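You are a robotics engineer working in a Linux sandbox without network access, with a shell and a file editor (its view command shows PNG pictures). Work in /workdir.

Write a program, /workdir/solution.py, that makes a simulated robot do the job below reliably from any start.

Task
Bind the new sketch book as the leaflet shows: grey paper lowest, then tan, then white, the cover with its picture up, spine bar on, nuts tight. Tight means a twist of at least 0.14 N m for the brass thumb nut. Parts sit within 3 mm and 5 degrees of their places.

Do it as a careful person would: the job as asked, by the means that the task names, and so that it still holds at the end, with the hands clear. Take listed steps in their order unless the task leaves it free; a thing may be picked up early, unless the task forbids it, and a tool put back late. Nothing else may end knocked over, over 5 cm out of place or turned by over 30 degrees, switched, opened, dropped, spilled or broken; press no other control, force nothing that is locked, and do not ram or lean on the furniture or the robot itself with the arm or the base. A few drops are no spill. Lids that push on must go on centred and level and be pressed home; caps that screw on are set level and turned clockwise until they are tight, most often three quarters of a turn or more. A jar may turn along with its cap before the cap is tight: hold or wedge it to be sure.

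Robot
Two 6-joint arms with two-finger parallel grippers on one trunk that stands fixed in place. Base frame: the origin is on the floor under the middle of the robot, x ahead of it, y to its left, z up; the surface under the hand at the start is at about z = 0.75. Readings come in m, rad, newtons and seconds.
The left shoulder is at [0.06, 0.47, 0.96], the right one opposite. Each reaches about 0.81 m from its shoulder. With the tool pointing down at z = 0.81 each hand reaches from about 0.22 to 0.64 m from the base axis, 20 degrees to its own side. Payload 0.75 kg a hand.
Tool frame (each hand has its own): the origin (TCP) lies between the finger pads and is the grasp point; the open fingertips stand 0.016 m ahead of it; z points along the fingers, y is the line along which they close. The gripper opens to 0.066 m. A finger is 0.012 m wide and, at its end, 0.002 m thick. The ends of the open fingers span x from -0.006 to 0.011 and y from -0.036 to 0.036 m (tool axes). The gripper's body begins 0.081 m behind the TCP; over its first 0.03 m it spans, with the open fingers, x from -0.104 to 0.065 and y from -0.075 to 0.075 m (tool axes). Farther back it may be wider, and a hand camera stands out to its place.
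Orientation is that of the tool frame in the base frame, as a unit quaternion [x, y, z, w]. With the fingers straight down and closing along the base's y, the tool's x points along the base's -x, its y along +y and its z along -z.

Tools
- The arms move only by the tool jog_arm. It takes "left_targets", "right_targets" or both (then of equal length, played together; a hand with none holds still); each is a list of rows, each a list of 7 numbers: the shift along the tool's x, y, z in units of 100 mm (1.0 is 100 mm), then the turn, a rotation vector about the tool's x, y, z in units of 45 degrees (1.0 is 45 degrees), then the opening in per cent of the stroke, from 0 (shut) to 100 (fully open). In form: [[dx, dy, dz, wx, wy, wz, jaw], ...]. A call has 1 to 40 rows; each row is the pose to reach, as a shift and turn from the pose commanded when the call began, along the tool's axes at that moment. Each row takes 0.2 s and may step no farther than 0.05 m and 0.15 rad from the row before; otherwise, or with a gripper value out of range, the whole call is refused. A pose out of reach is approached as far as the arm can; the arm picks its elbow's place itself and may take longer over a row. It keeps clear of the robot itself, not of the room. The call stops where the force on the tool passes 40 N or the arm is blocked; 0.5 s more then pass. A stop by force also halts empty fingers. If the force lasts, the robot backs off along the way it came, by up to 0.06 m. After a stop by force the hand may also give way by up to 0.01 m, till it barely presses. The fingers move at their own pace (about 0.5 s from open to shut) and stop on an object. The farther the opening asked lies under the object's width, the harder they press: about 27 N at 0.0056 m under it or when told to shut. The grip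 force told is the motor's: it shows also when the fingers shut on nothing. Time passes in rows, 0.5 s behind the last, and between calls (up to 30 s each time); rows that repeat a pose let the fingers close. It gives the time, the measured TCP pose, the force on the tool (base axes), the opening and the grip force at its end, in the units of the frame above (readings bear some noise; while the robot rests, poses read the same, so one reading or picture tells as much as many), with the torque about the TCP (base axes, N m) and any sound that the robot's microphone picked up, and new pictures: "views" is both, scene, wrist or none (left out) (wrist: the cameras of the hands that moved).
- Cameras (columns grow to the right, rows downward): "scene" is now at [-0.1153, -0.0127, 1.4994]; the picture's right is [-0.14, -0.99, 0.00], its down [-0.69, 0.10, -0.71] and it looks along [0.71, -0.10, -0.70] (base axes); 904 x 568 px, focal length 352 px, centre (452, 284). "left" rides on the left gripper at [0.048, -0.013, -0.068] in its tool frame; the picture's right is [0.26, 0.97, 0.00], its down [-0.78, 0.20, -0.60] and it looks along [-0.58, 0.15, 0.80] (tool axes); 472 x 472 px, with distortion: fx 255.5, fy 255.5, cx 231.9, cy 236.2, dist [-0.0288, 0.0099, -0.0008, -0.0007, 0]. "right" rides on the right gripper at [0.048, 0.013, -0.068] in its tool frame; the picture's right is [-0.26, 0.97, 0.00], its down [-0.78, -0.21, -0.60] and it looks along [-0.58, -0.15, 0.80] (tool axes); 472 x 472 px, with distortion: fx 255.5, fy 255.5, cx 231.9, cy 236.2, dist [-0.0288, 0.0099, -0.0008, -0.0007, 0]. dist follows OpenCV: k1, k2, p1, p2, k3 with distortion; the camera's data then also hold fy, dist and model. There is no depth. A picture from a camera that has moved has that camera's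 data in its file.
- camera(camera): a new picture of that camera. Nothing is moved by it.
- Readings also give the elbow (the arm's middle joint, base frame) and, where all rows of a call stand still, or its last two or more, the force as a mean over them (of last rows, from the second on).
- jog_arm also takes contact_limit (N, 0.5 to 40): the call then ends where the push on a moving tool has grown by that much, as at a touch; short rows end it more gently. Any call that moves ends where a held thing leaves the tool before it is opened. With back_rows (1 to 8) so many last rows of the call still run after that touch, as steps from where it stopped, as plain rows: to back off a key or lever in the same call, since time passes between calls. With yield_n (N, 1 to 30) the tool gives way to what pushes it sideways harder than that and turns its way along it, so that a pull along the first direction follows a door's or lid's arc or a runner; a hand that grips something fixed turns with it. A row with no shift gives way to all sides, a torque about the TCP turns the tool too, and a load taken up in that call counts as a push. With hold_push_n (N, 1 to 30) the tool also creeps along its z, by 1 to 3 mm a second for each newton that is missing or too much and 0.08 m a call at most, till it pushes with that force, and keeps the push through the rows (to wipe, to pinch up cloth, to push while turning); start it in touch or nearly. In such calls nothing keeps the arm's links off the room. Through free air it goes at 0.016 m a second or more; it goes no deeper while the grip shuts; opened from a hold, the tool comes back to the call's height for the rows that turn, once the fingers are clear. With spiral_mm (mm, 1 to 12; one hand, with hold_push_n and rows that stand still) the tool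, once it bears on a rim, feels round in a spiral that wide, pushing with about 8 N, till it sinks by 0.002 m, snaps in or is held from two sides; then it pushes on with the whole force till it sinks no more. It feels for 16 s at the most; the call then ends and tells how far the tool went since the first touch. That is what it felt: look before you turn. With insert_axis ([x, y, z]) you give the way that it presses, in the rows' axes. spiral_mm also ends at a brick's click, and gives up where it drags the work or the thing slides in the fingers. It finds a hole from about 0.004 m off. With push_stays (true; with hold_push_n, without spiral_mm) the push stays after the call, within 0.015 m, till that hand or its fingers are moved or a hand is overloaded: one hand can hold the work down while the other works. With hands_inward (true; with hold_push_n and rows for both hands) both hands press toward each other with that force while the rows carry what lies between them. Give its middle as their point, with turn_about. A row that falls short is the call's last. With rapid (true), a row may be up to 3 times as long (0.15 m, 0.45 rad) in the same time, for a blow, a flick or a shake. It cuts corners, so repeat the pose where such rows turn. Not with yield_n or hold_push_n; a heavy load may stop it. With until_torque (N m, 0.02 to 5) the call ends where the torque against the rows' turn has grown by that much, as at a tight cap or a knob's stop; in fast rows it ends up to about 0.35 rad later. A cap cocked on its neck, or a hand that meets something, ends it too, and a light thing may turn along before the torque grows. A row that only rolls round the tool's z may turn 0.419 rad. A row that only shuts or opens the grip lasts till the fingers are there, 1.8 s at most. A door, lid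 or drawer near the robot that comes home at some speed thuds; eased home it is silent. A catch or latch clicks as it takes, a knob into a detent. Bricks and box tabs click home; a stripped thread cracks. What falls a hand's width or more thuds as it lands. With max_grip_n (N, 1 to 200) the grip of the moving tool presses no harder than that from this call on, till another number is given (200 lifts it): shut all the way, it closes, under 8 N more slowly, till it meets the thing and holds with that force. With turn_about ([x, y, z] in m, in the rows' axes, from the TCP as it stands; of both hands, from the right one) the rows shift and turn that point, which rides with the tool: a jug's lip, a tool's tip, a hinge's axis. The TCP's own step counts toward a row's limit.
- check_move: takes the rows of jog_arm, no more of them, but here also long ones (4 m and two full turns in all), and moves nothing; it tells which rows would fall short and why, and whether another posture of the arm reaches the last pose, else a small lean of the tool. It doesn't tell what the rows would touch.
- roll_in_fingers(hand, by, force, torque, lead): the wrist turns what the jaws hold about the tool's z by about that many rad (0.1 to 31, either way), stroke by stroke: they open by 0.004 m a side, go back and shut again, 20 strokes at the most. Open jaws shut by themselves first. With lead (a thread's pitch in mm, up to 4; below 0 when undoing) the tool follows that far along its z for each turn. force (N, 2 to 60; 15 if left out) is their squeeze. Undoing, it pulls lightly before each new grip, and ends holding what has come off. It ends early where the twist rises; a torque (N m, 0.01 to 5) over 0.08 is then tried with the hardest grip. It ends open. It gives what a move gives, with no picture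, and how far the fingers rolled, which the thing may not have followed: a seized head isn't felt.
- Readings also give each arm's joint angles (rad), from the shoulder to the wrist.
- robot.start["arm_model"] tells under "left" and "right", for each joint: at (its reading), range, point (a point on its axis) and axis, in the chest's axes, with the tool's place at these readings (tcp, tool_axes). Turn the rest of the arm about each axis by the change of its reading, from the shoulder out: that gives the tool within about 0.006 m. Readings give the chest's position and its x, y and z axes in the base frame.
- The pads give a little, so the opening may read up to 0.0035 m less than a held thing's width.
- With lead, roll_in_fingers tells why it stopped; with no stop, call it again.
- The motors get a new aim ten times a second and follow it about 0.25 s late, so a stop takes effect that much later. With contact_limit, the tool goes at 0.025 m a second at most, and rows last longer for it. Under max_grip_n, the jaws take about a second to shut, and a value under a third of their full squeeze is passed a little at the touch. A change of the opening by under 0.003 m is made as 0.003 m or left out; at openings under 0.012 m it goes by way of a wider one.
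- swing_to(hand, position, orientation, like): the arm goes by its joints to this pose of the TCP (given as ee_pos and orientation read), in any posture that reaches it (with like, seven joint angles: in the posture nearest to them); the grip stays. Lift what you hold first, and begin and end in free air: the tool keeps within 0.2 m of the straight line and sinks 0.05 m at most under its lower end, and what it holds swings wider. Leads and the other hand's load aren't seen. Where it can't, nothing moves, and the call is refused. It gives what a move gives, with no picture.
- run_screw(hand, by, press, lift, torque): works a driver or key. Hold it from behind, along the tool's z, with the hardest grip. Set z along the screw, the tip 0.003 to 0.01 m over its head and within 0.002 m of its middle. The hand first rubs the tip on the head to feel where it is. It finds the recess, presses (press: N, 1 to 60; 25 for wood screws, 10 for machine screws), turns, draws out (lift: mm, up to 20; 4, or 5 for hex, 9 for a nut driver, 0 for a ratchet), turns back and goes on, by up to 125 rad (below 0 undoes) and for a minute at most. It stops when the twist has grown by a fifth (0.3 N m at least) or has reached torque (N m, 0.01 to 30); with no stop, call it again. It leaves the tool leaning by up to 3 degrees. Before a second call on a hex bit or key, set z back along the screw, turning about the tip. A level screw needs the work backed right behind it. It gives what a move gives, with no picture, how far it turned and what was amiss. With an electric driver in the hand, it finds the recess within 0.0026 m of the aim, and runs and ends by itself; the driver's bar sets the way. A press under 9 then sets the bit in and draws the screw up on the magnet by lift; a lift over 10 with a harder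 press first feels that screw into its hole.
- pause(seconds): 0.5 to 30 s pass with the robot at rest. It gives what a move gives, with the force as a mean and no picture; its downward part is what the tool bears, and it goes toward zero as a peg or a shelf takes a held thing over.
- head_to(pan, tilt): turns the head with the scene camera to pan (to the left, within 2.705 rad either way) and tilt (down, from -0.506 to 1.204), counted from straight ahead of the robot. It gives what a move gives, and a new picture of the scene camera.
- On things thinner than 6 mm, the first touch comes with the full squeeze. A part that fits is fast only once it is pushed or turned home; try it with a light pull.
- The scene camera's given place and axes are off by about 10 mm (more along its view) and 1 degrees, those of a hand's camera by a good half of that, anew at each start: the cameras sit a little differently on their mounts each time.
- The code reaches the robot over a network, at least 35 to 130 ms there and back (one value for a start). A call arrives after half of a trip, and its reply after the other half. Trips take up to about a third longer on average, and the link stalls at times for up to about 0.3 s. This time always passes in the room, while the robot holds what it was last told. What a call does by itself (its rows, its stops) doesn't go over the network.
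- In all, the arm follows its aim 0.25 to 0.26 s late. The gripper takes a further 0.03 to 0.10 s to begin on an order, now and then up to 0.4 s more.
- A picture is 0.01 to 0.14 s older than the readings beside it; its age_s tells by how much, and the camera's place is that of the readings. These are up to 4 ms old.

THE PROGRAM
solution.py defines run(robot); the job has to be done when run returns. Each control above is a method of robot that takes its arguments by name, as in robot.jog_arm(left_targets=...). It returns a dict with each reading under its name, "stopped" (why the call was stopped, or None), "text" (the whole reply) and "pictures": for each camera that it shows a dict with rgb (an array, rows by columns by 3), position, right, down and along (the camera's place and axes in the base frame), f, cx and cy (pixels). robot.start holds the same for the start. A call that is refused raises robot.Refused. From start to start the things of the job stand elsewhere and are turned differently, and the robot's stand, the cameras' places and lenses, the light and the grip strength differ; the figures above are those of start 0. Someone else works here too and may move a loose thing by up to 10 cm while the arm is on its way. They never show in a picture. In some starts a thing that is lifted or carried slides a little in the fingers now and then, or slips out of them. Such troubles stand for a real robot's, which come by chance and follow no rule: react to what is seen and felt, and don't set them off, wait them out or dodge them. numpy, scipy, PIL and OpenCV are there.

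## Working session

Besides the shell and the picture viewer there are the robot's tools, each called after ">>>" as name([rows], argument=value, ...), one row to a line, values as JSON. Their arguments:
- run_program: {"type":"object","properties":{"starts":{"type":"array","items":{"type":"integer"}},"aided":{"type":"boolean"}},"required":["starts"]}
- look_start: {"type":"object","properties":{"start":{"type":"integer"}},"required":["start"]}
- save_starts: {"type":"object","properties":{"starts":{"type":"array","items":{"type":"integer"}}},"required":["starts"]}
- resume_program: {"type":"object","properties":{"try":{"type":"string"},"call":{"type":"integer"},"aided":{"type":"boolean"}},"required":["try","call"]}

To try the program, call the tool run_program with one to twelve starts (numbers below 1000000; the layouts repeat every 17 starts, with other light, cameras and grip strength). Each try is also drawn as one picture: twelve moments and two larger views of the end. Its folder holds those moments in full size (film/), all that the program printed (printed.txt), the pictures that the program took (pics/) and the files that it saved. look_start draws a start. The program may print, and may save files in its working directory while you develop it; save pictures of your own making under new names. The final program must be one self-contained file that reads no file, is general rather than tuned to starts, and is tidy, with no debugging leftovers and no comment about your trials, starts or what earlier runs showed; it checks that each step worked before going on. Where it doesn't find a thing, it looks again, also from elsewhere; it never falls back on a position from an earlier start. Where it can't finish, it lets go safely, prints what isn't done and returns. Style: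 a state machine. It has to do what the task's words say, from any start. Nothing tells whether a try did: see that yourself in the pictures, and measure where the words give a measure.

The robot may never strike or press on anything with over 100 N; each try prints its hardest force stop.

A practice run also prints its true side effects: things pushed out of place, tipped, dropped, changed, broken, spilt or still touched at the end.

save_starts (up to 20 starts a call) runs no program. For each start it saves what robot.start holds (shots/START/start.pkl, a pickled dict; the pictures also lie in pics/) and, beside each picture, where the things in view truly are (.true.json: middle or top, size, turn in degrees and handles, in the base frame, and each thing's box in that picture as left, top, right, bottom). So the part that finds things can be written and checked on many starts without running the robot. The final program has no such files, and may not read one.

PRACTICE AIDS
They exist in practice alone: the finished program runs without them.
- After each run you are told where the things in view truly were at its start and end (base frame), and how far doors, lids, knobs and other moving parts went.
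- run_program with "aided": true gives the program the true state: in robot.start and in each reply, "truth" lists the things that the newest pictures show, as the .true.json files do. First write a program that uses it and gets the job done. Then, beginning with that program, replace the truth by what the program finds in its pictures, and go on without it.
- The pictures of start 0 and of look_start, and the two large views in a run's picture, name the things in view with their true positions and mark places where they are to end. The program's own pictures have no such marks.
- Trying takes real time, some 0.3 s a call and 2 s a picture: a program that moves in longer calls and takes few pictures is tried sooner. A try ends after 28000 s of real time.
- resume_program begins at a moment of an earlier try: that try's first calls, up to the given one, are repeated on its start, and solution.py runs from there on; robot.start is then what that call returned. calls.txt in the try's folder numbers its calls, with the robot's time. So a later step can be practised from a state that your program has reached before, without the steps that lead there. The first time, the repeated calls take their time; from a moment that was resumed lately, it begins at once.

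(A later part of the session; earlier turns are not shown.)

```bash
cd /workdir && sed -n 1,420p src/h_job.py
```

```text
# ------------------------------------------------------------------ the job

TABLE_HEIGHT = 0.75
TRAVEL_X, TRAVEL_Z = 0.08, 0.11
HEAD_POSES = ((0.0, 0.9), (-0.15, 0.8), (0.15, 1.0))
WATCH = shifted(0.005, 0.085, 0.14) @ turned(Z, -90) @ turned(Y, -15) @ DOWN       # the left hand over the posts
SIDE_VIEW = shifted(-0.002, 0.155, 0.085) @ turned(Z, -90) @ turned(Y, -20) @ DOWN
LOOKOUTS = ((-0.13, 0.20, 0.22, 0), (0, 0.22, 0.22, 0), (-0.02, 0.11, 0.15, -40), (-0.08, 0.36, 0.22, 0),
            (-0.12, 0.06, 0.22, -60), (0.08, 0.32, 0.20, -20), (0.06, 0.10, 0.17, -70), (-0.05, 0.30, 0.25, 90))
CLEARINGS = ((-0.09, 0.24), (-0.08, 0.17), (-0.02, 0.255), (0.06, 0.24))
OVER_BOOK = shifted(z=0.11) @ turned(X, -40)      # a plate on its way to the posts
FINGERTIPS = shifted(-0.0043, 0, -0.016)      # the tool's pose from the middle of its fingertips
THREAD_TILT = 10                  # of a plate on the posts, which keeps the gripper's body off the board
LIFT = 0.265                      # takes a plate over its neighbours even if it has slid down in the fingers
NUT_OPENING, STROKE_OPENING, BAR_OPENING = 0.034, 0.030, 0.042
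NUT_WIDTH, THREAD_PITCH, GRIP_Z, HOVER = 0.0198, 0.0008, 0.0588, 0.022
BOOK_PLAY = 0.0025                # how far the book may slide out of its jig before it is drawn back
LONG_STROKE, HARD_STROKE = 5.4, 1.8      # rad
TIGHT_TWIST, FULL_TWIST = 0.17, 0.25     # readings, which include some 0.03 N m of the wrist's friction
MOST_STATES, MOST_TROUBLES, MOST_STROKES = 400, 25, 16


class Job(Bench):
    """The state machine. Each state is a method that returns the next one, or raises Trouble."""

    def __init__(self, robot):
        super().__init__()
        self.link = Link(robot)
        self.left, self.right = Hand(self.link, "left"), Hand(self.link, "right")
        self.surveyed = False
        self.held = None           # the tool's pose in the frame of what it holds
        self.loose = None          # the pose of the thing that is to be picked up
        self.strokes = Counter()   # post -> hard strokes made on its nut
        self.troubles = 0

    @property
    def carrier(self):
        """The hand whose turn it is."""
        return self.right if self.part in PLATES else self.left

    @property
    def change(self):
        """From -1 to 1 and different after each trouble, so that no try is repeated exactly."""
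        return math.sin(2 * self.troubles)

    @property
    def slid(self):
        """Whether a plate is so far from its place in the fingers that the gripper's motor could meet those in the rack."""
        return self.part in PLATES and norm((self.held - self.part.hold)[:2, 3]) > 0.018

    def run(self):
        state = self.find_board
        for count in itertools.count():
            say('==', state.__name__); save_state(self, state.__name__)
            try:
                state = state()
            except Trouble as trouble:
                print(f"{state.__name__}: {trouble}")
                say('TROUBLE', trouble)
                self.troubles += 1
                state = self.recover
            if state is None or debug_stop(state):
                return
            if count > MOST_STATES or self.troubles > MOST_TROUBLES:
                state = self.give_up

    # ---- the left hand's ways

    def travel(self, T, opening=0):
        """Takes the left hand to T. It turns and changes its opening where it is clear of the book and the leaflet."""
        hand = self.left
        up, over = (shifted(z=max(0, TRAVEL_Z - U[2, 3])) @ U for U in (hand.tool, T))
        start, end = (shifted(min(0, TRAVEL_X - U[0, 3])) @ U for U in (up, over))
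        if norm(start - hand.tool) > 0.01:
            hand.withdraw(up, start, step=0.025)
        hand.opening = opening
        hand.swing(end)
        if norm(end - T) > 0:
            hand.move(over, T, step=0.025)

    def watch_from(self, T):
        """Takes the open left hand to T, unless it is there."""
        if norm(to_twist(inv(self.left.tool) @ T)) > 0.02:
            self.travel(T, STROKE)
            self.left.settle(T, 0.003)

    def lookouts(self):
        """Pictures of the board from one place after another."""
        for x, y, z, way in LOOKOUTS:
            self.travel(self.left.within_reach(shifted(x, y, z) @ turned(Z, way) @ DOWN), STROKE)
            yield self.bearings(self.left, 2000)

    def choose(self, options, width, but=None, onward=()):
        """The cheapest of (cost, pose) options at which the left hand has room, also on its way there and on; or None."""
        hand, obstacles = self.left, self.obstacles(but)
        for _, wanted in sorted(options, key=lambda option: option[0]):
            if hand.stretch(wanted) < REACH:
                T = self.off_ground(wanted, width)
                way = (T, T @ shifted(z=-0.035), shifted(z=0.035) @ T, *(shift @ T for shift in onward))
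                if norm(T - wanted) < 0.006 and all(hand.fits(U, obstacles, width) for U in way):
                    return T
        return None

    def nudge(self, start, way, but=None):
        """Moves the left hand's shut fingertips from a point along a way, flat side first. Returns whether they had room."""
        hand = self.left
        poses = (pose(start) @ turned(Z, hand.outwards(start) + turn) @ turned(Y, -pitch) @ turned(Z, roll) @ DOWN @ FINGERTIPS
                 for pitch in range(0, 51, 5) for turn in range(-60, 61, 10) for roll in range(-160, 181, 20))
        options = ((lean(T @ DOWN) - 30 * abs(T[:2, 1] @ unit(way[:2])), T) for T in poses)
        T = self.choose(options, 0, but, [shifted(*s * way[:2]) for s in (0.3, 0.6, 1)])
        if T is None:
            return False
        self.travel(T @ shifted(z=-0.03))
        self.bearings(hand, 1000)
        hand.move(T, step=0.01)
        hand.settle(T, 0.0015)
        hand.move(pose(way) @ T, step=0.004)
        hand.withdraw(hand.tool @ shifted(z=-0.03))
        return True

    # ---- states: getting to know the place

    def find_board(self):
        self.surveyed = False
        for hand, side in ((self.left, 1), (self.right, -1)):
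            hand.start_afresh()
            hand.withdraw(shifted(z=max(0, 1.06 - hand.tool[2, 3])) @ hand.tool, step=0.035)
            hand.opening = STROKE
            hand.go([hand.solve(shifted(0.32, 0.58 * side, 1.06) @ DOWN)])
        pan, tilt = HEAD_POSES[self.troubles % len(HEAD_POSES)]
        self.link.call("head_to", pan=pan, tilt=tilt)
        view = self.link.view("scene")
        guess = shifted(0.475, 0, TABLE_HEIGHT - TABLE_Z)
        fit = find(view, BOARD + self.stack[-1:], placed(guess, SURROUNDINGS + self.stack[:-1]), guess,
                   spread([0.05, 0.07, 0.01], [1, 1, 4]), 8000, 3)
        if fit.share < 0.45:
            raise Trouble("the board with the jig isn't found")
        eye = view.pose[:3, 3]
        middle = eye + rot(np.cross(fit.place[:3, 2], Z)) @ (fit.place[:3, 3] - eye)
        for hand in (self.left, self.right):
            hand.board = level(pose(middle, fit.place[:3, :3]), TABLE_HEIGHT - TABLE_Z)
            if not hand.learn_seat(hand.look(), [block((-2, 2), (-2, 2), (-0.1, TABLE_Z), TABLE.colour)]):
                raise Trouble(f"the {hand.side} camera doesn't see its fingers")
        return self.survey

    def survey(self):
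        """Lets each hand learn its errors from several pictures of the board."""
        rounds = {self.right: (shifted(-0.14, -0.14, 0.28) @ turned(Y, -15),
                               shifted(-0.12, -0.12, 0.28) @ turned(Z, 50) @ turned(Y, -10), shifted(-0.14, -0.27, 0.28)),
                  self.left: (shifted(-0.13, 0.20, 0.22), shifted(0, 0.22, 0.22), shifted(-0.02, 0.11, 0.15) @ turned(Z, -40))}
        for hand, poses in rounds.items():
            seen = 0
            for T in poses:
                hand.move(hand.within_reach(T @ DOWN))
                self.bearings(hand, 4000)
                seen += not hand.lost
            if seen < 2:
                raise Trouble(f"the {hand.side} camera doesn't find the board")
        return self.study_rack if len(self.rack) == len(PLATES) else self.take_up

    def study_rack(self):
        hand = self.right
        for x, y, z in ((-0.14, -0.27, 0.28), (-0.17, -0.29, 0.25), (-0.17, -0.24, 0.25)):
            hand.move(hand.within_reach(shifted(x, y, z) @ DOWN))
            rack = read_rack(self.bearings(hand, 4000), BOARD + SURROUNDINGS)
            if rack:
                self.rack = rack
                return self.take_up
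        raise Trouble("the papers and the cover aren't told apart in the rack")

    def take_up(self):
        """Takes the work up with empty hands, by what is left to do."""
        self.surveyed = True
        if self.part is None:
            return self.check_posts
        return self.take_plate if self.part.name in self.rack else self.check_part

    # ---- states: the papers and the cover

    def grasp_plate(self, place):
        hand, part = self.right, self.part
        hand.move(place @ part.hold, step=0.015)
        hand.settle(place @ part.hold, 0.002)
        hand.grip(0)
        say('width', hand.width, self.link.now['right_finger_force'])
        if not hand.holds(part.size[2]):
            raise Trouble(f"the {part.name} isn't between the fingers")
        self.held = inv(place) @ hand.tool

    def take_plate(self):
        """Lifts the next plate out of the rack."""
        hand, part = self.right, self.part
        self.watch_from(WATCH)
        before = self.rack[part.name] @ part.hold @ shifted(z=-0.05)
        above = hand.solve(shifted(z=0.10) @ before, WRIST_UP)
        if above is None:
            raise Trouble(f"the {part.name} is out of reach")
        hand.opening = 0.030
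        hand.go([above])
        hand.move(before)
        hand.settle(before, 0.003)
        view = self.bearings(hand, 2000, landmarks=self.rack_solids())
        for play, samples in ((RACK_PLAY, 600), (spread([0.015, 0.003, 0.004], [2, 2, 2]), 5000)):
            fit = find(view, [part.solid], self.scenery(but=part), self.rack[part.name], play, samples)
            if fit.share > 0.6:
                break
        say('in rack', tw(inv(self.rack[part.name]) @ fit.place), round(fit.share, 2))
        if hand.lost or fit.share < 0.4:
            raise Trouble(f"the {part.name} isn't seen in the rack")
        self.grasp_plate(fit.place)
        hand.move(shifted(z=0.04) @ fit.place @ part.hold, step=0.01)
        hand.move(shifted(z=LIFT) @ fit.place @ part.hold, step=0.025)
        if not hand.holds(part.size[2]):
            raise Trouble(f"the {part.name} has left the fingers")
        return self.carry_plate

    def retake_plate(self):
        """Takes a plate again that hangs on the tip of a post, with its near edge in the air."""
        hand = self.right
        before = self.loose @ self.part.hold @ shifted(z=-0.045)
        hand.opening = 0.015
        hand.move(shifted(z=0.05) @ before, before)
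        hand.settle(before, 0.0015)
        self.grasp_plate(self.loose)
        return self.thread_part

    def regrip_plate(self):
        """Stands a plate that has slid on the board beside the book, and moves the loosened fingers back to their place."""
        hand, standing = self.right, shifted(-0.01, 0, -RACK_Z) @ self.part.in_rack(-0.14)
        above = shifted(z=0.065) @ standing
        hand.move(OVER_BOOK @ self.held, above @ self.held, shifted(z=0.02) @ standing @ self.held, step=0.02)
        self.watch_part(wide=True)
        hand.lower(shifted(z=-0.001) @ standing @ self.held, 0.002)
        hand.grip(0.012)
        self.grasp_plate(standing)
        hand.move(above @ self.held, OVER_BOOK @ self.held, step=0.02)
        return self.bring_plate

    def watch_part(self, wide=False):
        """The pose of the held plate or bar as the left hand's camera sees it. It may have slid in the fingers."""
        hand, part = self.carrier, self.part
        if not hand.holds(part.size[1 if part is BAR else 2]):
            raise Trouble(f"the {part.name} has left the fingers")
        guess, fingers = hand.tool @ inv(self.held), placed(hand.tool, Finger.pair(hand.width))
        view = self.bearings(self.left, 600 * (hand is self.left), fingers + [part.solid.at(guess)])
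        guess, fingers = hand.tool @ inv(self.held), placed(hand.tool, Finger.pair(hand.width))
        search = functools.partial(find, view, [part.solid], self.scenery(but=part) + fingers)
        fit = Fit(guess) if wide else search(guess, spread(0.002, 1))
        for slide, turn, samples in ((0.012, 8, 12000), (0.03, 12, 30000)):
            if fit.share < 0.6:
                rough = search(guess, adjoint(self.held) @ spread([slide, 0.003, slide], [2.5, turn, 2.5]), samples)
                hole_by_hole = [search(rough.place @ shifted(x), spread(0.003, 1.5)) for x in POST_X]
                fit = max(fit, rough, *hole_by_hole, key=lambda fit: fit.share * fit.count)
                say('in hand', tw(inv(guess) @ fit.place), round(fit.share, 2), ((inv(fit.place) @ hand.tool)[:3, 3] * 1000).round(1))
        if fit.share < 0.5:
            raise Trouble(f"the {part.name} isn't seen in the hand")
        self.held = inv(fit.place) @ hand.tool
        return fit.place

    def carry_plate(self):
        self.rack.pop(self.part.name, None)
        self.find_book(self.bearings(self.left))
        self.right.move(shifted(-0.01, -0.12, LIFT) @ turned(X, -70) @ self.held, OVER_BOOK @ self.held, step=0.025)
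        return self.bring_plate

    def bring_plate(self):
        self.watch_part(wide=True)
        if self.slid:
            return self.regrip_plate
        self.right.move(self.book @ shifted(0, 0.05, 0.085) @ turned(X, -15) @ self.held, step=0.015)
        return self.thread_part

    def thread_part(self):
        """Steers the three holes onto the posts. Where the part stays on their tips, it tries a little to the side."""
        hand, aside, stalls = self.carrier, np.zeros(3), 0
        tilt, aim = turned(X, 0 if self.part is BAR else -THREAD_TILT), 0.005
        for _ in range(40):
            holes = apply(inv(self.book) @ self.watch_part(), np.outer(POST_X, X)) - [[x, POST_Y, TIP_Z] for x in POST_X]
            high = holes[:, 2].max()
            say('holes', (holes * 1000).round(1).tolist(), 'aim', round(aim * 1000, 1), 'aside', (aside * 1000).round(1), self.link.now[hand.side + '_wrist_force'])
            if high < -0.005:
                return self.release_bar if self.part is BAR else self.release_plate
            if self.slid:
                raise Trouble(f"the {self.part.name} has slid in the fingers, or the board has moved")
            if aim < -0.003 and high > -0.002:
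                stalls += 1
                aside = rot(Z * 2.4 * stalls) @ X * 0.0008 * math.sqrt(stalls // 2)
            miss = norm((holes - aside)[:, :2], axis=1).max()
            if miss < 0.0015 or high < -0.002:
                aim = max(high - 0.005, -0.008)
            else:
                aim = 0.004 if miss > 0.003 else min(max(high, 0.001), 0.003)
            hand.move(self.on_post(0, TIP_Z + aim) @ pose(aside) @ tilt @ self.held, step=0.01)
        raise Trouble(f"the {self.part.name} doesn't go onto the posts")

    def release_plate(self):
        """Opens as far as the lower finger stays off the stack, and draws the fingers out sideways.

        The cover lies so high that it would tip off a post that way, so the fingers leave it over its free end.
        """
        hand = self.right
        over = (hand.tool @ shifted(z=0.016))[:2, 3] + np.array(COVER.size[:2]) / 2
        hand.grip(np.clip(2 * (hand.tool[2, 3] - self.stack_z - 0.5 * over[0]), 0.018, STROKE), rows=4)
        self.held = None
        out = (shifted(y=-over[1] - 0.025) if self.part is COVER else shifted(x=-over[0] - 0.018)) @ hand.tool
        hand.move(out, step=0.008)
        hand.withdraw(shifted(-0.01, 0, 0.05) @ out, shifted(-0.01, 0, 0.22) @ out @ turned(Z, -45), step=0.035)
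        return self.check_part

    def wipe_plate(self):
        """Wipes a plate that has swivelled onto the jig's rim back into its place."""
        here, there = (apply(T, [0, -0.08, self.part.size[2]]) for T in (self.loose, self.on_post(0, self.stack_z)))
        self.nudge(here, np.array([np.clip(3 * (there[0] - here[0]), -0.006, 0.006), -0.004, -0.007]))
        raise Trouble(f"the {self.part.name} had to be wiped into its place")

    def check_part(self):
        """Looks whether the part lies flat in its place."""
        part = self.part
        for T in (WATCH, SIDE_VIEW, shifted(-0.03, 0, 0.04) @ WATCH):
            self.watch_from(T)
            lying = [part.solid.at(self.on_post(0, self.stack_z))]
            view = self.bearings(self.left, 600 * (part is BAR), lying)
            self.find_posts(view, lying)
            seat = self.on_post(0, self.stack_z)
            fit = find(view, [part.solid], self.scenery(), seat, spread([0.001, 0.002, 0.004], [2, 2, 1]))
            miss = inv(seat) @ fit.place
            say('seated', tw(miss), round(fit.share, 2))
            if part in PLATES and not shows_colour(view, self.scenery() + lying, part.colour, self.stack[-1].colour):
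                continue
            if fit.share > 0.6 and norm(miss[:2, 3]) < 0.003 and abs(miss[2, 3]) < 0.0025 and lean(miss) < 1.3 + (part is BAR):
                break
            if fit.share > 0.7 and part in PLATES and miss[2, 3] > 0.001:
                self.loose = fit.place
                return self.retake_plate if (miss @ part.hold)[2, 3] > 0.014 else self.wipe_plate
        else:
            if part is BAR:
                return self.find_bar
            raise Trouble(f"the {part.name} doesn't lie in its place")
        fit = find(view, [part.solid], self.scenery(), seat, spread([0.0007, 0.0007, 0], [0, 0, 0.7]), 0)
        if part is COVER and not shows_picture(view, fit.place):
            print("The cover's picture isn't up.")
            return self.give_up
        self.stack.append(part.solid.at(inv(self.book) @ fit.place))
        return self.take_plate if self.part in PLATES else self.find_bar if self.part else self.find_nuts

    # ---- states: the spine bar

    def find_bar(self):
        self.right.go([np.r_[0.2, self.right.angles[1:]]])
        for view in self.lookouts():
            self.spots, self.loose = self.loose_nuts(view), spot_bar(view, self.scenery())
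            if self.loose is not None:
                return self.take_bar
        raise Trouble("the spine bar isn't found")

    def take_bar(self):
        hand, options = self.left, []
        for end, pitch in itertools.product((0, 180), range(-35, 30, 5)):
            hold = turned(Y, pitch) @ DOWN @ shifted(-0.004, 0, -0.014)
            if hand.stretch(self.on_post(0, TIP_Z + 0.02) @ hold) < REACH:
                bar = self.loose @ turned(Z, end)
                options.append((abs(pitch + 10 + 10 * self.change) + abs(heading(bar)), bar @ hold))
        grasp = self.choose(options, BAR_OPENING)
        if grasp is None:
            raise Trouble("the hand has no room to take the spine bar")
        bar = self.loose @ turned(Z, 180 * ((inv(self.loose) @ grasp)[0, 0] > 0))
        hold = inv(bar) @ grasp
        self.travel(grasp @ shifted(z=-0.035), BAR_OPENING)
        for back in (0.012, 0):
            view = self.bearings(hand, 1500, [BAR.solid.at(bar)])
            fit = find(view, [BAR.solid], self.scenery(), bar, spread([0.002, 0.002, 0.001], 1))
            say('bar', tw(bar), tw(fit.place), round(fit.share, 2))
            if fit.share < 0.55:
                raise Trouble("the spine bar isn't where it was seen")
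            bar = fit.place
            hand.move(bar @ hold @ shifted(z=-back), step=0.015)
        hand.settle(bar @ hold, 0.0015)
        hand.grip(0)
        say('width', hand.width)
        if not hand.holds(BAR.size[1]):
            raise Trouble("the spine bar isn't between the fingers")
        self.held = inv(bar) @ hand.tool
        return self.carry_bar

    def carry_bar(self):
        self.travel(self.on_post(0, TIP_Z + 0.015) @ self.held)
        self.watch_part(wide=True)
        return self.thread_part

    def release_bar(self):
        hand = self.left
        hand.move(self.on_post(0, self.stack_z + 0.004) @ self.held, step=0.005)
        hand.grip(BAR_OPENING)
        self.held = None
        hand.withdraw(hand.tool @ shifted(z=-0.05))
        return self.check_part

    # ---- states: fetching a nut

    def find_nuts(self):
        self.spots = []
        for count, view in enumerate(self.lookouts()):
            self.spots += [p for p in self.loose_nuts(view) if all(norm(p - q) > 0.02 for q in self.spots)]
            if len(self.spots) >= len(self.free_posts) and count >= self.troubles % 4:
                break
        say('spots', np.round(self.spots, 3).tolist())
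        if not self.spots:
            raise Trouble("no loose nut is found")
        self.spots.sort(key=lambda p: self.left.stretch(pose(p) @ DOWN))
        self.spots.insert(0, self.spots.pop(self.troubles % len(self.spots)))
        return self.study_nut

    def nut_views(self, spot, turn_wanted, earlier):
        """Poses for a close picture of a nut, cheapest where it is in plain sight from a new side."""
        for turn, height, pitch in itertools.product(range(-120, 121, 15), (0.05, 0.07, 0.09), range(0, -41, -10)):
            T = pose(spot) @ turned(Z, self.left.outwards(spot) + turn) @ turned(Y, pitch) @ DOWN @ shifted(0.035, 0, -height)
            eye = (T @ self.left.mount)[:3, 3]
            if self.left.stretch(T) < REACH and all(norm(np.cross(unit(eye - spot), unit(other - spot))) > 0.3 for other in earlier):
                yield abs(turn - turn_wanted) + 1000 * height + 0.5 * abs(pitch) + 800 * self.hidden(spot, eye), T
```

```bash
cd /workdir && sed -n 420,740p src/h_job.py
```

```text
    def study_nut(self):
        """Looks at the first loose nut from two sides to see how it lies."""
        hand, sights = self.left, []
        for side in (-1, 1):
            spot, earlier = self.spots[0], [view.pose[:3, 3] for view, _ in sights]
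            T = self.choose(self.nut_views(spot, 55 * side + 30 * self.change, earlier), STROKE, spot)
            if T is None:
                raise Trouble("the hand has no room to look at a nut")
            self.travel(T, STROKE)
            view = self.bearings(hand, 1500)
            self.spots[0] = min(self.loose_nuts(view), key=lambda p: norm(p - spot), default=spot + 1)
            if norm(self.spots[0] - spot) > 0.025:
                raise Trouble("a nut isn't where it was seen")
            sights.append((view, self.spots[0]))
        self.loose = resting_nut(sights, self.scenery())
        if self.loose is None:
            raise Trouble("it isn't plain how a nut lies")
        return self.take_nut

    def over_nut(self, nut, tips):
        """The left tool's pose round a nut with its tips at a height, leaning as far as the arm's reach needs."""
        head = apply(nut, [0, 0, 0.002])
        for pitch in range(30):
            T = (pose(head) @ turned(Z, self.left.outwards(head)) @ turned(Y, -pitch) @ DOWN
                 @ shifted(z=head[2] - tips - 0.016 - 0.0001 * pitch))
            if self.left.stretch(T) < REACH:
                break
        return T

    def nut_grasps(self, slants):
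        """Grasps of the nut, cheapest where it needs the least turning before it can go on the farthest free post."""
        wanted = -lean(self.over_nut(self.on_post(max(self.free_posts), ON_TIP_Z + HOVER), ON_TIP_Z + HOVER) @ DOWN)
        tilt, head = lean(self.loose), apply(self.loose, [0, 0, 0.002])
        outwards, top = self.left.outwards(head), math.atan2(self.loose[1, 2], self.loose[0, 2]) / DEG
        ways = [(top, tilt), (top + 180, -tilt)] if 10 < tilt < 170 else [(outwards + turn, tilt) for turn in range(-170, 171, 10)]
        for (way, tilt), pitch, slant in itertools.product(ways, range(-40, 39, 2), slants):
            cost = 0.03 * abs((way - outwards - 60 * self.change + 180) % 360 - 180) + 10 * abs(slant)
            if abs(tilt) < 10:
                cost += abs(pitch - wanted) + 10 * (pitch > wanted + 0.5)
            else:
                cost += 2 * max(0, abs(pitch - tilt) - 39) + 0.1 * max(abs(pitch), abs(pitch - tilt)) + 3 * (pitch < -20)
            yield cost, pose(head) @ turned(Z, way) @ turned(Y, pitch) @ turned(X, slant) @ DOWN @ shifted(-0.003, 0, -0.012)

    def sight_nut(self):
        """Corrects the loose nut's pose by a picture. Returns whether it shows there."""
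        fit = find_nut(self.bearings(self.left, 1000), self.scenery(), self.loose, samples=300)
        say('nut', tw(inv(self.loose) @ fit.place), round(fit.share, 2))
        if fit.share > 0.45:
            self.loose = fit.place
        return fit.share > 0.45

    def take_nut(self):
        """Grasps the nut. Where there is little room the fingers take it aslant, and it is set down in the open first."""
        hand = self.left
        for opening, slants in ((NUT_OPENING, [0]), (NUT_WIDTH + 0.008, range(-24, 25, 8))):
            grasp = self.choose(self.nut_grasps(slants), opening, self.loose[:3, 3])
            if grasp is not None:
                break
        else:
            return self.rake_nut
        self.travel(grasp @ shifted(z=-0.03), opening)
        hold = inv(self.loose) @ grasp
        for back in (0.008, 0):
            if not self.sight_nut() and self.hidden(self.loose[:3, 3], hand.camera[:3, 3]) < 0.3:
                raise Trouble("the nut isn't where it was seen")
            hand.move(self.loose @ hold @ shifted(z=-back), step=0.012)
        hand.settle(self.loose @ hold, 0.0013, 5)
        hand.grip(0)
        say('width', hand.width)
        if not hand.holds(NUT_WIDTH):
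            raise Trouble("the nut isn't between the fingers")
        self.sight_nut()
        self.held = inv(self.loose) @ hand.tool
        say('in hand', tw(inv(hold) @ self.held), (inv(self.held)[:3, 3] * 1000).round(1), 'pitch', round(lean(hand.tool @ DOWN)))
        del self.spots[0]
        return self.carry_nut if lean(self.loose) < 10 and abs(hold[2, 1]) < 0.1 else self.right_nut

    def rake_nut(self):
        """Rakes a nut out of a corner where it can't be grasped, with the shut fingertips behind it."""
        middle = self.loose[:3, 3]
        ring = np.array([rot(Z * degrees * DEG) @ X for degrees in range(0, 360, 10)])

        def blocked(way):
            swept = np.vstack([middle + s * way + r * ring for s, r in ((0.25, 0.009), (0.5, 0.011), (0.75, 0.015), (1, 0.02))])
            return np.mean(ground(self.obstacles(middle), swept[:, :2]) > middle[2])

        ways = sorted(0.06 * ring, key=lambda way: 2 * blocked(way) + self.left.stretch(pose(middle + way) @ DOWN))
        if any(self.nudge(middle - 0.35 * way - 0.002 * Z, way, middle) for way in ways[:6]):
            raise Trouble("a nut had to be raked out of a corner")
        raise Trouble("the hand has no room to take a nut")

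    def right_nut(self):
        """Sets the nut down in the open, as nearly upright as the wrist can turn it."""
        hand, options = self.left, []
        for (x, y), turn, pitch in itertools.product(CLEARINGS, range(-150, 151, 30), range(-40, 39, 2)):
            spot = np.array([x, y, 0])
            T = pose(spot) @ turned(Z, hand.outwards(spot) + turn) @ turned(Y, pitch) @ DOWN @ shifted(z=-0.012)
            nut = T @ inv(self.held)
            lowest = min(solid.at(nut).lowest() for solid in NUT)
            crowded = any(norm(p[:2] - spot[:2]) < 0.06 for p in self.spots)
            cost = lean(nut) + 0.03 * abs(turn) + 2 * CLEARINGS.index((x, y)) + 100 * crowded
            options.append((cost, shifted(z=0.0005 - lowest) @ T))
        T = self.choose(options, NUT_OPENING)
        if T is None:
            raise Trouble("the hand has no room to set a nut down")
        self.travel(shifted(z=0.025) @ T)
        self.bearings(hand, 1000, placed(hand.tool @ inv(self.held), NUT))
        if not hand.holds(NUT_WIDTH):
            raise Trouble("the nut has left the fingers")
        hand.move(shifted(z=0.005) @ T, step=0.01)
        hand.settle(T, 0.0015, 5)
        self.spots.insert(0, (hand.tool @ inv(self.held))[:3, 3])
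        say('set down', tw(hand.tool @ inv(self.held)), 'lean', lean(hand.tool @ inv(self.held)))
        hand.grip(NUT_OPENING)
        self.held = None
        hand.withdraw(hand.tool @ shifted(z=-0.03), step=0.012)
        return self.study_nut

    def carry_nut(self):
        hand = self.left
        hold = turned(Z, -heading(self.held @ DOWN)) @ self.held
        for x, turn in itertools.product(sorted(self.free_posts, reverse=True), (0, 150)):
            above = self.on_post(x, ON_TIP_Z + HOVER)
            way = turned(Z, hand.outwards(above[:3, 3]) + turn - heading(self.book))
            T = above @ way @ hold
            if hand.stretch(T) < REACH + 0.004 and hand.solve(T) is not None:
                self.post, self.held = x, way @ hold
                self.travel(T)
                return self.seat_nut
        return self.right_nut

    def watch_held_nut(self):
        """A picture and the held nut's pose in it. It may have slid in the fingers."""
        hand = self.left
        if not hand.holds(NUT_WIDTH):
            raise Trouble("the nut has left the fingers")
        view = self.bearings(hand, 400, placed(hand.tool @ inv(self.held), NUT))
        guess = hand.tool @ inv(self.held)
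        fit = find(view, NUT, self.scenery(), guess, spread([0.0015, 0.0015, 0.001], 0), 300, 3)
        say('   slid', tw(inv(guess) @ fit.place), round(fit.share, 2))
        if fit.share < 0.55:
            sigma = adjoint(self.held) @ spread([0.003, 0.0005, 0.003], [2, 12, 0])
            wide = find(view, NUT, self.scenery(), guess, sigma, 3000, 3)
            say('   slid wide', tw(inv(guess) @ wide.place), round(wide.share, 2))
            fit = wide if wide.share > fit.share + 0.15 else fit
        if fit.share < 0.4:
            raise Trouble("the nut isn't seen in the fingers")
        self.held = inv(fit.place) @ hand.tool
        return view, fit.place

    def seat_nut(self):
        """Steers the nut onto the tip of its post."""
        hand, aim, presses = self.left, 0.008, 0
        view, nut = self.watch_held_nut()
        self.find_posts(view, placed(nut, NUT))
        for _ in range(12):
            hand.move(self.on_post(self.post, ON_TIP_Z + aim) @ self.held, step=0.008)
            miss = (inv(self.on_post(self.post, ON_TIP_Z)) @ self.watch_held_nut()[1])[:3, 3]
            say('nut-post', (miss * 1000).round(1), 'aim', aim * 1000, self.link.now['left_wrist_force'])
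            presses += aim < 0
            if aim < 0 and miss[2] < 0.0009 + 0.0003 * presses and norm(miss[:2]) < 0.0017 + 0.0003 * presses:
                self.heights[self.post], self.held = ON_TIP_Z, None
                self.leave_nut()
                return self.turn_nut
            aim = -0.002 if norm(miss[:2]) < (0.004 if miss[2] < 0.003 else 0.0015) else 0.008
        raise Trouble("the nut doesn't go onto its post")

    # ---- states: screwing a nut down

    def leave_nut(self):
        self.left.grip(STROKE_OPENING, 2)
        self.left.withdraw(self.left.tool @ shifted(z=self.left.tool[2, 3] - 0.086), step=0.012)

    def watch_screwed_nut(self):
        """Measures where the book lies. Returns the pose of the nut on its post."""
        hand, height = self.left, self.heights[self.post]
        view, nut = hand.look(), placed(self.on_post(self.post, height), NUT)
        hand.learn_place(view, BOARD, SURROUNDINGS + self.movable() + nut, 400)
        self.find_book(view, nut, play=0)
        seen = nut_on_post(view, self.scenery(), self.on_post(self.post, height), 0.0015)
        if seen is None:
            raise Trouble("the nut isn't seen on its post")
        sight = seen[:3, 3] - view.pose[:3, 3]
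        say('nut on post', ((seen[:3, 3] + sight * (height - seen[2, 3]) / sight[2]) * 1000).round(1), 0)
        return pose(sight * (height - seen[2, 3]) / sight[2]) @ seen

    def grip_nut(self, roll, squeeze, inside):
        """Turns the open hand back to a roll and takes the nut again, so far inside the pads."""
        hand, height = self.left, self.heights[self.post]
        T = self.over_nut(self.on_post(self.post, height), 0.070)
        if lean(inv(T) @ hand.tool) > 2 or norm((T - hand.tool)[:3, 3]) > 0.01:
            hand.swing(T)
        hand.roll(roll - hand.angles[5])
        T = self.over_nut(self.watch_screwed_nut(), max(GRIP_Z, height - 0.003))
        hand.lower(shifted(y=0.0007) @ T @ turned(Z, heading(inv(T) @ hand.tool)) @ shifted(-inside), 0.0015)
        report(self, 'low')
        hand.grip(NUT_WIDTH - squeeze, 2)
        if not hand.holds(NUT_WIDTH, 0.002):
            raise Trouble("the nut on the post isn't between the fingers")
        if self.book[1, 3] < -BOOK_PLAY:
            hand.move(shifted(y=-self.book[1, 3]) @ hand.tool, step=0.005)
            self.book[1, 3] = 0
        hand.hold_height()
        report(self, 'shut')

    def turn_nut(self):
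        """One long stroke with a light grip. The last one ends short of where the nut bears on the bar."""
        hand = self.left
        left_over = (self.heights[self.post] - SEATED_Z) / THREAD_PITCH * 2 * math.pi
        if left_over < HARD_STROKE / 3:
            return self.tighten_nut
        stroke = min(LONG_STROKE, left_over)
        self.grip_nut(-stroke / 2, 0.003, 0.001)
        start = hand.angles[5]
        hand.roll(stroke, 0.3)
        self.heights[self.post] -= stroke / (2 * math.pi) * THREAD_PITCH
        report(self, 'turned %.2f firm 0 height %.1f' % (hand.angles[5] - start, self.heights[self.post] * 1000))
        self.leave_nut()
        return self.turn_nut

    def tighten_nut(self):
        """Turns the nut on in small steps with the hardest grip, until the twist is full or the stroke is over.

        A hand that leans also works against the post, which adds to the reading.
        """
        hand, twists = self.left, [0]
        self.grip_nut(-HARD_STROKE / 2, 0.0073, 0.003)
        self.strokes[self.post] += 1
        excess = 0.002 * lean(hand.tool @ DOWN)
        full, tight = FULL_TWIST + 2 * excess, max(TIGHT_TWIST, 0.22 - 0.01 * self.strokes[self.post]) + excess
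        while hand.holds(NUT_WIDTH, 0.002) and twists[-1] < full and hand.angles[5] < HARD_STROKE / 2 and len(twists) < 30:
            hand.roll(np.clip((full + 0.03 - twists[-1]) / 2, 0.04, 0.1))
            twists.append(hand.twist)
        report(self, 'turned %.2f firm %d height %.1f' % (hand.angles[5] + 0.9, max(twists) > tight, self.heights[self.post] * 1000))
        say('   twists', np.round(twists, 2).tolist())
        self.leave_nut()
        self.firm[self.post] += int(max(twists) > tight)
        return self.check_posts

    def check_posts(self):
        """Looks from the side which posts bear a nut and how far down it is, and picks what to do next.

        Once all nuts are on, each is tightened again, since its neighbours may have relieved it.
        """
        hand, self.post = self.left, None
        self.travel(self.book @ shifted(y=0.008 * self.change) @ SIDE_VIEW, STROKE)
        view = self.bearings(hand, 1500)
        self.find_book(view)
        reckoned, self.heights = self.heights, {}
        for x in POST_X:
            nut = nut_on_post(view, self.scenery(), self.on_post(x, (SEATED_Z + ON_TIP_Z) / 2), 0.0007)
            if nut is not None and nut[2, 3] > reckoned.get(x, 0) + 0.0009 + 0.0001 * self.strokes[x]:
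                self.heights[x], self.firm[x] = nut[2, 3], 0
            elif nut is not None or self.firm[x]:
                self.heights[x] = reckoned[x]
        say('on posts', self.heights, dict(self.firm), dict(self.strokes))
        due = [x for x in self.heights if self.firm[x] < (1 if self.free_posts else 2)]
        if not due and not self.free_posts and self.book[1, 3] < -BOOK_PLAY and self.firm[0] < 4:
            due = [0]
        if not due:
            return self.find_nuts if self.free_posts else self.finish
        self.post = min(due, key=lambda x: (self.firm[x], -x))
        if self.strokes[self.post] >= MOST_STROKES:
            return self.give_up
        self.travel(self.over_nut(self.on_post(self.post, self.heights[self.post]), 0.070), STROKE_OPENING)
        return self.turn_nut

    # ---- states: the end, and mishaps

    def finish(self):
        self.travel(shifted(-0.1, 0.25, 0.25) @ DOWN, STROKE)
        print("The sketch book is bound.")

    def recover(self):
        """Goes on after a trouble, by what the hand holds and whether the hands still know where the board is."""
        if not self.surveyed:
            return self.find_board
        hand, part = self.carrier, self.part
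        hand.doubt_board(0.002)
        if self.held is not None and hand.holds(part.size[1 if part is BAR else 2] if part else NUT_WIDTH):
            if part is None and norm((hand.tool @ inv(self.held) - self.on_post(self.post or 0, ON_TIP_Z))[:3, 3]) > 0.004:
                return self.right_nut
            if part:
                hand.withdraw(shifted(z=0.03) @ hand.tool, step=0.01)
                return self.carry_bar if part is BAR else self.bring_plate
        self.let_go(hand)
        return self.find_board if max(self.left.lost, self.right.lost) > 2 else self.take_up

    def let_go(self, hand):
        """Opens the hand where it is and draws it back."""
        self.held = None
        hand.grip(max(hand.opening, min(STROKE, hand.width + 0.012)))
        hand.withdraw(hand.tool @ shifted(z=-0.05), step=0.015)

    def give_up(self):
        """Lowers what is held onto what lies under it, lets go and tells what isn't done."""
        hand = self.carrier
        try:
            if self.held is not None:
                solids = placed(hand.tool @ inv(self.held), [self.part.solid] if self.part else NUT)
                points = np.vstack([solid.outline(-Z)[0] for solid in solids] + [apply(hand.tool, hand_skin(hand.width))])
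                gap = (points[:, 2] - np.maximum(ground(self.scenery(), points[:, :2]), TABLE_Z)).min()
                hand.move(shifted(z=min(0, 0.001 - gap)) @ hand.tool, step=0.01)
            if self.surveyed:
                self.let_go(hand)
                hand.withdraw(shifted(z=0.08) @ hand.tool)
        except Trouble as trouble:
            print(f"give_up: {trouble}")
        missing = [f"the {part.name} isn't on" for part in PARTS[len(self.stack) - 1:]]
        print("Not done: " + ", ".join(missing + [f"{sum(not self.firm[x] for x in POST_X)} of the nuts aren't tight."]))


def run(robot):
    Job(robot).run()
```

```bash
cd /workdir && cat src/d_model.py src/g_bench.py
```

```text
# ------------------------------------------------------------------ the kit
# The board's frame: origin on the board's top under the middle of the jig,
# x away from the robot, y towards the posts, z up.

WOOD, BEECH, WALNUT = (165, 148, 112), (160, 122, 88), (120, 82, 65)
DARK, BRASS, RUBBER = (50, 50, 56), (150, 115, 30), (45, 45, 45)

TABLE_Z, BACK_Z, WALL_Z, TIP_Z = -0.012, 0.027, 0.0315, 0.060
POST_X, POST_Y, POST_R, HOLE_R = (-0.047, 0.0, 0.047), 0.081, 0.0024, 0.0033
RACK_X, RACK_Z, SLOTS_Y = -0.010, 0.005, (-0.205, -0.250, -0.2935, -0.340)
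RACK_PLAY = spread([0.002, 0.002, 0.003], [1, 0.7, 0.7])

BOARD = [
    block((-0.170, 0.350), (-0.385, 0.315), (TABLE_Z, 0), WOOD),
    block((-0.0762, 0.0762), (-0.0494, 0.1033), (0, 0.024), BEECH),
    block((-0.0763, 0.0763), (0.0955, 0.1037), (0.024, WALL_Z), BEECH),
    *(block((s * 0.0685, s * 0.0763), (-0.048, 0.1037), (0.024, WALL_Z), BEECH) for s in (-1, 1)),
    *(block((x - 0.005, x + 0.005), (0.150, 0.200), (0, 0.010), BEECH) for x in (-0.034, 0.014)),
]
TABLE = block((-0.20, 0.60), (-1.2, 0.6), (-0.04, TABLE_Z), (155, 162, 165))
LEAFLET = Solid(shifted(0.155, -0.035) @ turned(Y, 23.5) @ shifted(0.001, 0, 0.145), (0.002, 0.42, 0.29), (195, 195, 198))
SURROUNDINGS = [
    TABLE, LEAFLET,
    *(block((x - 0.0067, x + 0.0067), (-0.3535, -0.1915), (0, 0.031), WALNUT) for x in (-0.0335, 0.0135)),
    # the jig's inner faces lie in shadow
    block((-0.0684, 0.0684), (0.0952, 0.0954), (0.024, WALL_Z), DARK),
    *(block((s * 0.0682, s * 0.0684), (-0.048, 0.0954), (0.024, WALL_Z), DARK) for s in (-1, 1)),
    block((-0.0684, 0.0684), (-0.048, 0.0954), (0.024, 0.0242), DARK),
]
BACK_COVER = block((-0.0675, 0.0675), (-0.095, 0.095), (0.024, BACK_Z), DARK)


def posts(low, high, places=POST_X):
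    return [Solid(shifted(x, POST_Y, (low + high) / 2), (2 * POST_R, 2 * POST_R, high - low), BRASS, True)
            for x in places]


@dataclass
class Part:
    """A flat part with three holes. Its frame: origin under the middle hole, z up, x along the holes."""
    name: str
    size: tuple
    colour: tuple
    hole_y: float              # of the holes, from the part's middle
    grip_y: float = 0          # of the fingers on a plate, from its holes

    @property
    def solid(self):
        holes = tuple((x, self.hole_y, HOLE_R) for x in POST_X)
        return Solid(shifted(0, -self.hole_y, self.size[2] / 2), self.size, self.colour, holes=holes)

    @property
    def hold(self):
        """The tool's pose on a plate: by its faces, at the edge that is nearest to the robot."""
        way = rot(Z * -63 * DEG) @ Y
        return pose((0.016 - self.size[0] / 2, self.grip_y, self.size[2] / 2), np.c_[np.cross(Z, way), Z, way])

    def in_rack(self, slot_y):
        above_foot = self.size[1] / 2 - self.hole_y
        return shifted(RACK_X, slot_y - self.size[2] / 2, RACK_Z + above_foot) @ turned(X, -90)


GREY = Part("grey paper", (0.131, 0.186, 0.005), (130, 132, 140), 0.079, -0.125)
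TAN = Part("tan paper", (0.131, 0.186, 0.005), (170, 138, 88), 0.079, -0.125)
WHITE = Part("white paper", (0.131, 0.186, 0.005), (195, 195, 193), 0.079, -0.125)
COVER = Part("front cover", (0.135, 0.190, 0.003), DARK, 0.081, -0.140)
BAR = Part("spine bar", (0.135, 0.024, 0.008), WALNUT, 0.0)
PICTURE = block((-0.0357, 0.0357), (-0.1435, -0.0434), (0.003, 0.0034), (190, 200, 210))    # in the cover's frame
PLATES = (GREY, TAN, WHITE, COVER)
PARTS = (*PLATES, BAR)

# The nut's frame: origin in its middle, z towards its closed top.
NUT = [Solid(shifted(z=0.0021), (0.0198, 0.0198, 0.0076), BRASS, True, ((0, 0, 0.0094),)),
       Solid(shifted(z=-0.00385), (0.0128, 0.0128, 0.0043), BRASS, True, ((0, 0, 0.0028),))]
NUT_RESTS = {0: 0.006, 40: 0.009, 85: 0.010, 180: 0.006}    # how a nut can lie: its lean -> height of its middle


class Finger:
    """One finger in the tool's frame, as a convex solid with three edges that show well."""
    CORNERS = np.array([[0.0092, 0, 0.016], [-0.0006, 0, 0.016], [-0.0189, 0.0049, -0.035],
                        [0.0092, 0.002, 0.016], [0.0149, 0.0139, -0.012], [0.0200, 0.0246, -0.037],
                        [0.0200, 0.0051, -0.037], [-0.0189, 0.0246, -0.035]])
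    round, colour = False, RUBBER

    def __init__(self, corners):
        self.corners = corners

    @classmethod
    def pair(cls, width):
        return [cls((cls.CORNERS + [0, width / 2, 0]) * [1, side, 1]) for side in (-1, 1)]

    def at(self, T):
        return Finger(apply(T, self.corners))

    def hit(self, rays):
        planes = ConvexHull(self.corners).equations
        towards = rays @ planes[:, :3].T + 1e-12
        reach = -planes[:, 3] / towards
        depth = np.where(towards < 0, reach, 0).max(1)
        depth[depth > np.where(towards > 0, reach, np.inf).min(1)] = np.inf
        return depth, np.zeros_like(rays)

    def outline(self, eye, step=0.0005):
        points, ways = [], []
        for a, b in self.corners[[[0, 1], [1, 2], [3, 4]]]:
            s = np.arange(2 * step, norm(b - a) - 2 * step, step)
            points.append(a + s[:, None] * unit(b - a))
            ways.append(np.tile(unit(b - a) * step, (len(s), 1)))
        return np.vstack(points), np.vstack(ways), np.zeros(sum(map(len, points)), bool)


@functools.cache
def hand_skin(width):
    """Points on the outside of the fingers, the camera, the gripper's body and the wrist, in the tool's frame."""
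    share = np.linspace(0, 1, 12)[:, None]
    points = [a + share * (b - a) for finger in Finger.pair(width) for a, b in itertools.combinations(finger.corners, 2)]
    for x, y, z in (((-0.025, 0.025), width / 2 + 0.03, (-0.055, -0.045)), ((-0.03, 0.03), width / 2 + 0.04, (-0.081, -0.06)),
                    ((0.03, 0.065), 0.03, (-0.111, -0.057)), ((-0.04, 0.04), 0.075, (-0.111, -0.081)),
                    ((-0.108, 0), 0.04, (-0.17, -0.078)), ((-0.14, -0.11), 0.04, (-0.18, -0.10)),
                    ((-0.04, 0.04), 0.04, (-0.24, -0.111))):
        axes = [np.linspace(low, high, 2 + int((high - low) / 0.012)) for low, high in (x, (-y, y), z)]
        points.append(np.stack(np.meshgrid(*axes), -1).reshape(-1, 3))
    return np.vstack(points)


# ------------------------------------------------------------------ the work

SEATED_Z, ON_TIP_Z = 0.0596, 0.0643    # of a nut's middle, when it is about to bear on the bar and when it is just set on


class Bench:
    """What is known of the work: where things are, and how far the book has got."""

    def __init__(self):
        self.book = np.eye(4)      # the back cover's pose
        self.rack = {part.name: part.in_rack(y) for part, y in zip(PLATES, SLOTS_Y)}    # the plates that stand there
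        self.stack = [BACK_COVER]  # the book's parts so far, lowest first, in the book's frame
        self.spots = []            # where loose nuts were last seen
        self.heights = {}          # posts that bear a nut: x -> the nut's height
        self.firm = Counter()      # post -> strokes in which its nut has taken the full twist
        self.post = None           # the post that is being worked on

    @property
    def part(self):
        """The flat part that comes next; None when all are on."""
        return (*PARTS, None)[len(self.stack) - 1]

    @property
    def stack_z(self):
        return BACK_Z + sum(part.size[2] for part in PARTS[:len(self.stack) - 1])

    @property
    def free_posts(self):
        return [x for x in POST_X if x not in self.heights]

    def on_post(self, x, height):
        return self.book @ shifted(x, POST_Y, height)

    # ---- solids in the book's frame

    def tips(self):
        return posts(max(self.stack_z, TIP_Z - 0.012), TIP_Z - 0.0005, self.free_posts)

    def picture(self):
        """The cover's picture, once the cover lies on the book."""
        return [PICTURE.at(cover.place @ inv(COVER.solid.place)) for cover in self.stack[len(PLATES):len(PLATES) + 1]]

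    def nuts(self):
        """The nuts on the posts that aren't being worked on."""
        return [solid.at(shifted(x, POST_Y, z)) for x, z in self.heights.items() if x != self.post for solid in NUT]

    def surface(self):
        """What shows of the book from above and can't swivel on the posts unseen."""
        return self.stack[-1:] + self.tips() + (self.picture() if self.part else self.nuts())

    # ---- solids in the board's frame

    def rack_solids(self, but=None):
        return [part.solid.at(self.rack[part.name]) for part in PLATES if part.name in self.rack and part is not but]

    def movable(self, but=None):
        book = self.stack + self.picture() + posts(BACK_Z, TIP_Z - 0.001) + self.nuts()
        return placed(self.book, book) + self.rack_solids(but)

    def scenery(self, but=None):
        return BOARD + SURROUNDINGS + self.movable(but)

    def obstacles(self, but=None):
        """The scenery with the loose nuts, but for the one at a place."""
        others = [p for p in self.spots if but is None or norm(p[:2] - but[:2]) > 0.015]
        return self.scenery() + [Solid(pose(p), (0.022, 0.022, 0.022), BRASS, True) for p in others]

    def off_ground(self, T, width, gap=0.002):
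        """The tool's pose T, raised as far as the fingertips need to stay off what is under them."""
        tips = apply(T, np.vstack([finger.corners[:2] for w in (width, min(width, 0.02)) for finger in Finger.pair(w)]))
        return shifted(z=max(0, (ground(self.scenery(), tips[:, :2]) + gap - tips[:, 2]).max())) @ T

    def hidden(self, spot, eye):
        """The share of a nut at a spot that the scenery hides from an eye."""
        rays = spot + 0.009 * np.array([X, -X, Y, -Y]) - 0.002 * Z - eye
        return np.mean(cast(placed(pose(-eye), self.scenery()), rays, Z)[0] < 1)

    # ---- measuring; `extra` are further solids in the picture

    def bearings(self, hand, samples=600, extra=(), landmarks=()):
        """A picture from a hand, which also corrects the hand's idea of where it is."""
        view = hand.look()
        hand.learn_place(view, BOARD + placed(self.book, self.surface()) + list(landmarks),
                         SURROUNDINGS + self.movable() + list(extra), samples)
        say('   not placed') if hand.lost else None
        return view

    def loose_nuts(self, view):
        """Where a picture shows nuts that aren't on the posts."""
        taken = np.array([self.on_post(x, 0)[:2, 3] for x in POST_X])
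        return [p for p in spot_nuts(view, self.scenery()) if norm(taken - p[:2], axis=1).min() > 0.011]

    def find_book(self, view, extra=(), play=1.0):
        """Measures the book's pose by its top and its posts. But for some play, the jig lets it slide along y only."""
        others = BOARD + SURROUNDINGS + self.rack_solids() + placed(self.book, self.stack[:-1]) + list(extra)
        fits = []
        for doubt, samples in ((0.002, 600), (0.015, 3000)):
            sigma = adjoint(shifted(0, POST_Y)) @ spread([0.001 * play, doubt, 0], [0, 0, 0.5 * play])
            fits.append(find(view, self.surface(), others, self.book, sigma, samples))
            if fits[-1].share > 0.6:
                break
        fit = max(fits, key=lambda fit: fit.merit)
        if fit.share > 0.3:
            self.book = fit.place
        say('book', tw(self.book), round(fit.share, 2))

    def find_posts(self, view, extra=()):
        """Refines the book's pose by the tips of its posts."""
        others = BOARD + SURROUNDINGS + placed(self.book, self.stack) + list(extra)
        sigma = adjoint(shifted(0, POST_Y)) @ spread([0.0007, 0.001, 0], [0, 0, 0.4])
        fit = find(view, self.tips(), others, self.book, sigma, 300, 3)
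        if fit.share > 0.4:
            self.book = fit.place
        say('posts', tw(self.book), round(fit.share, 2))
```

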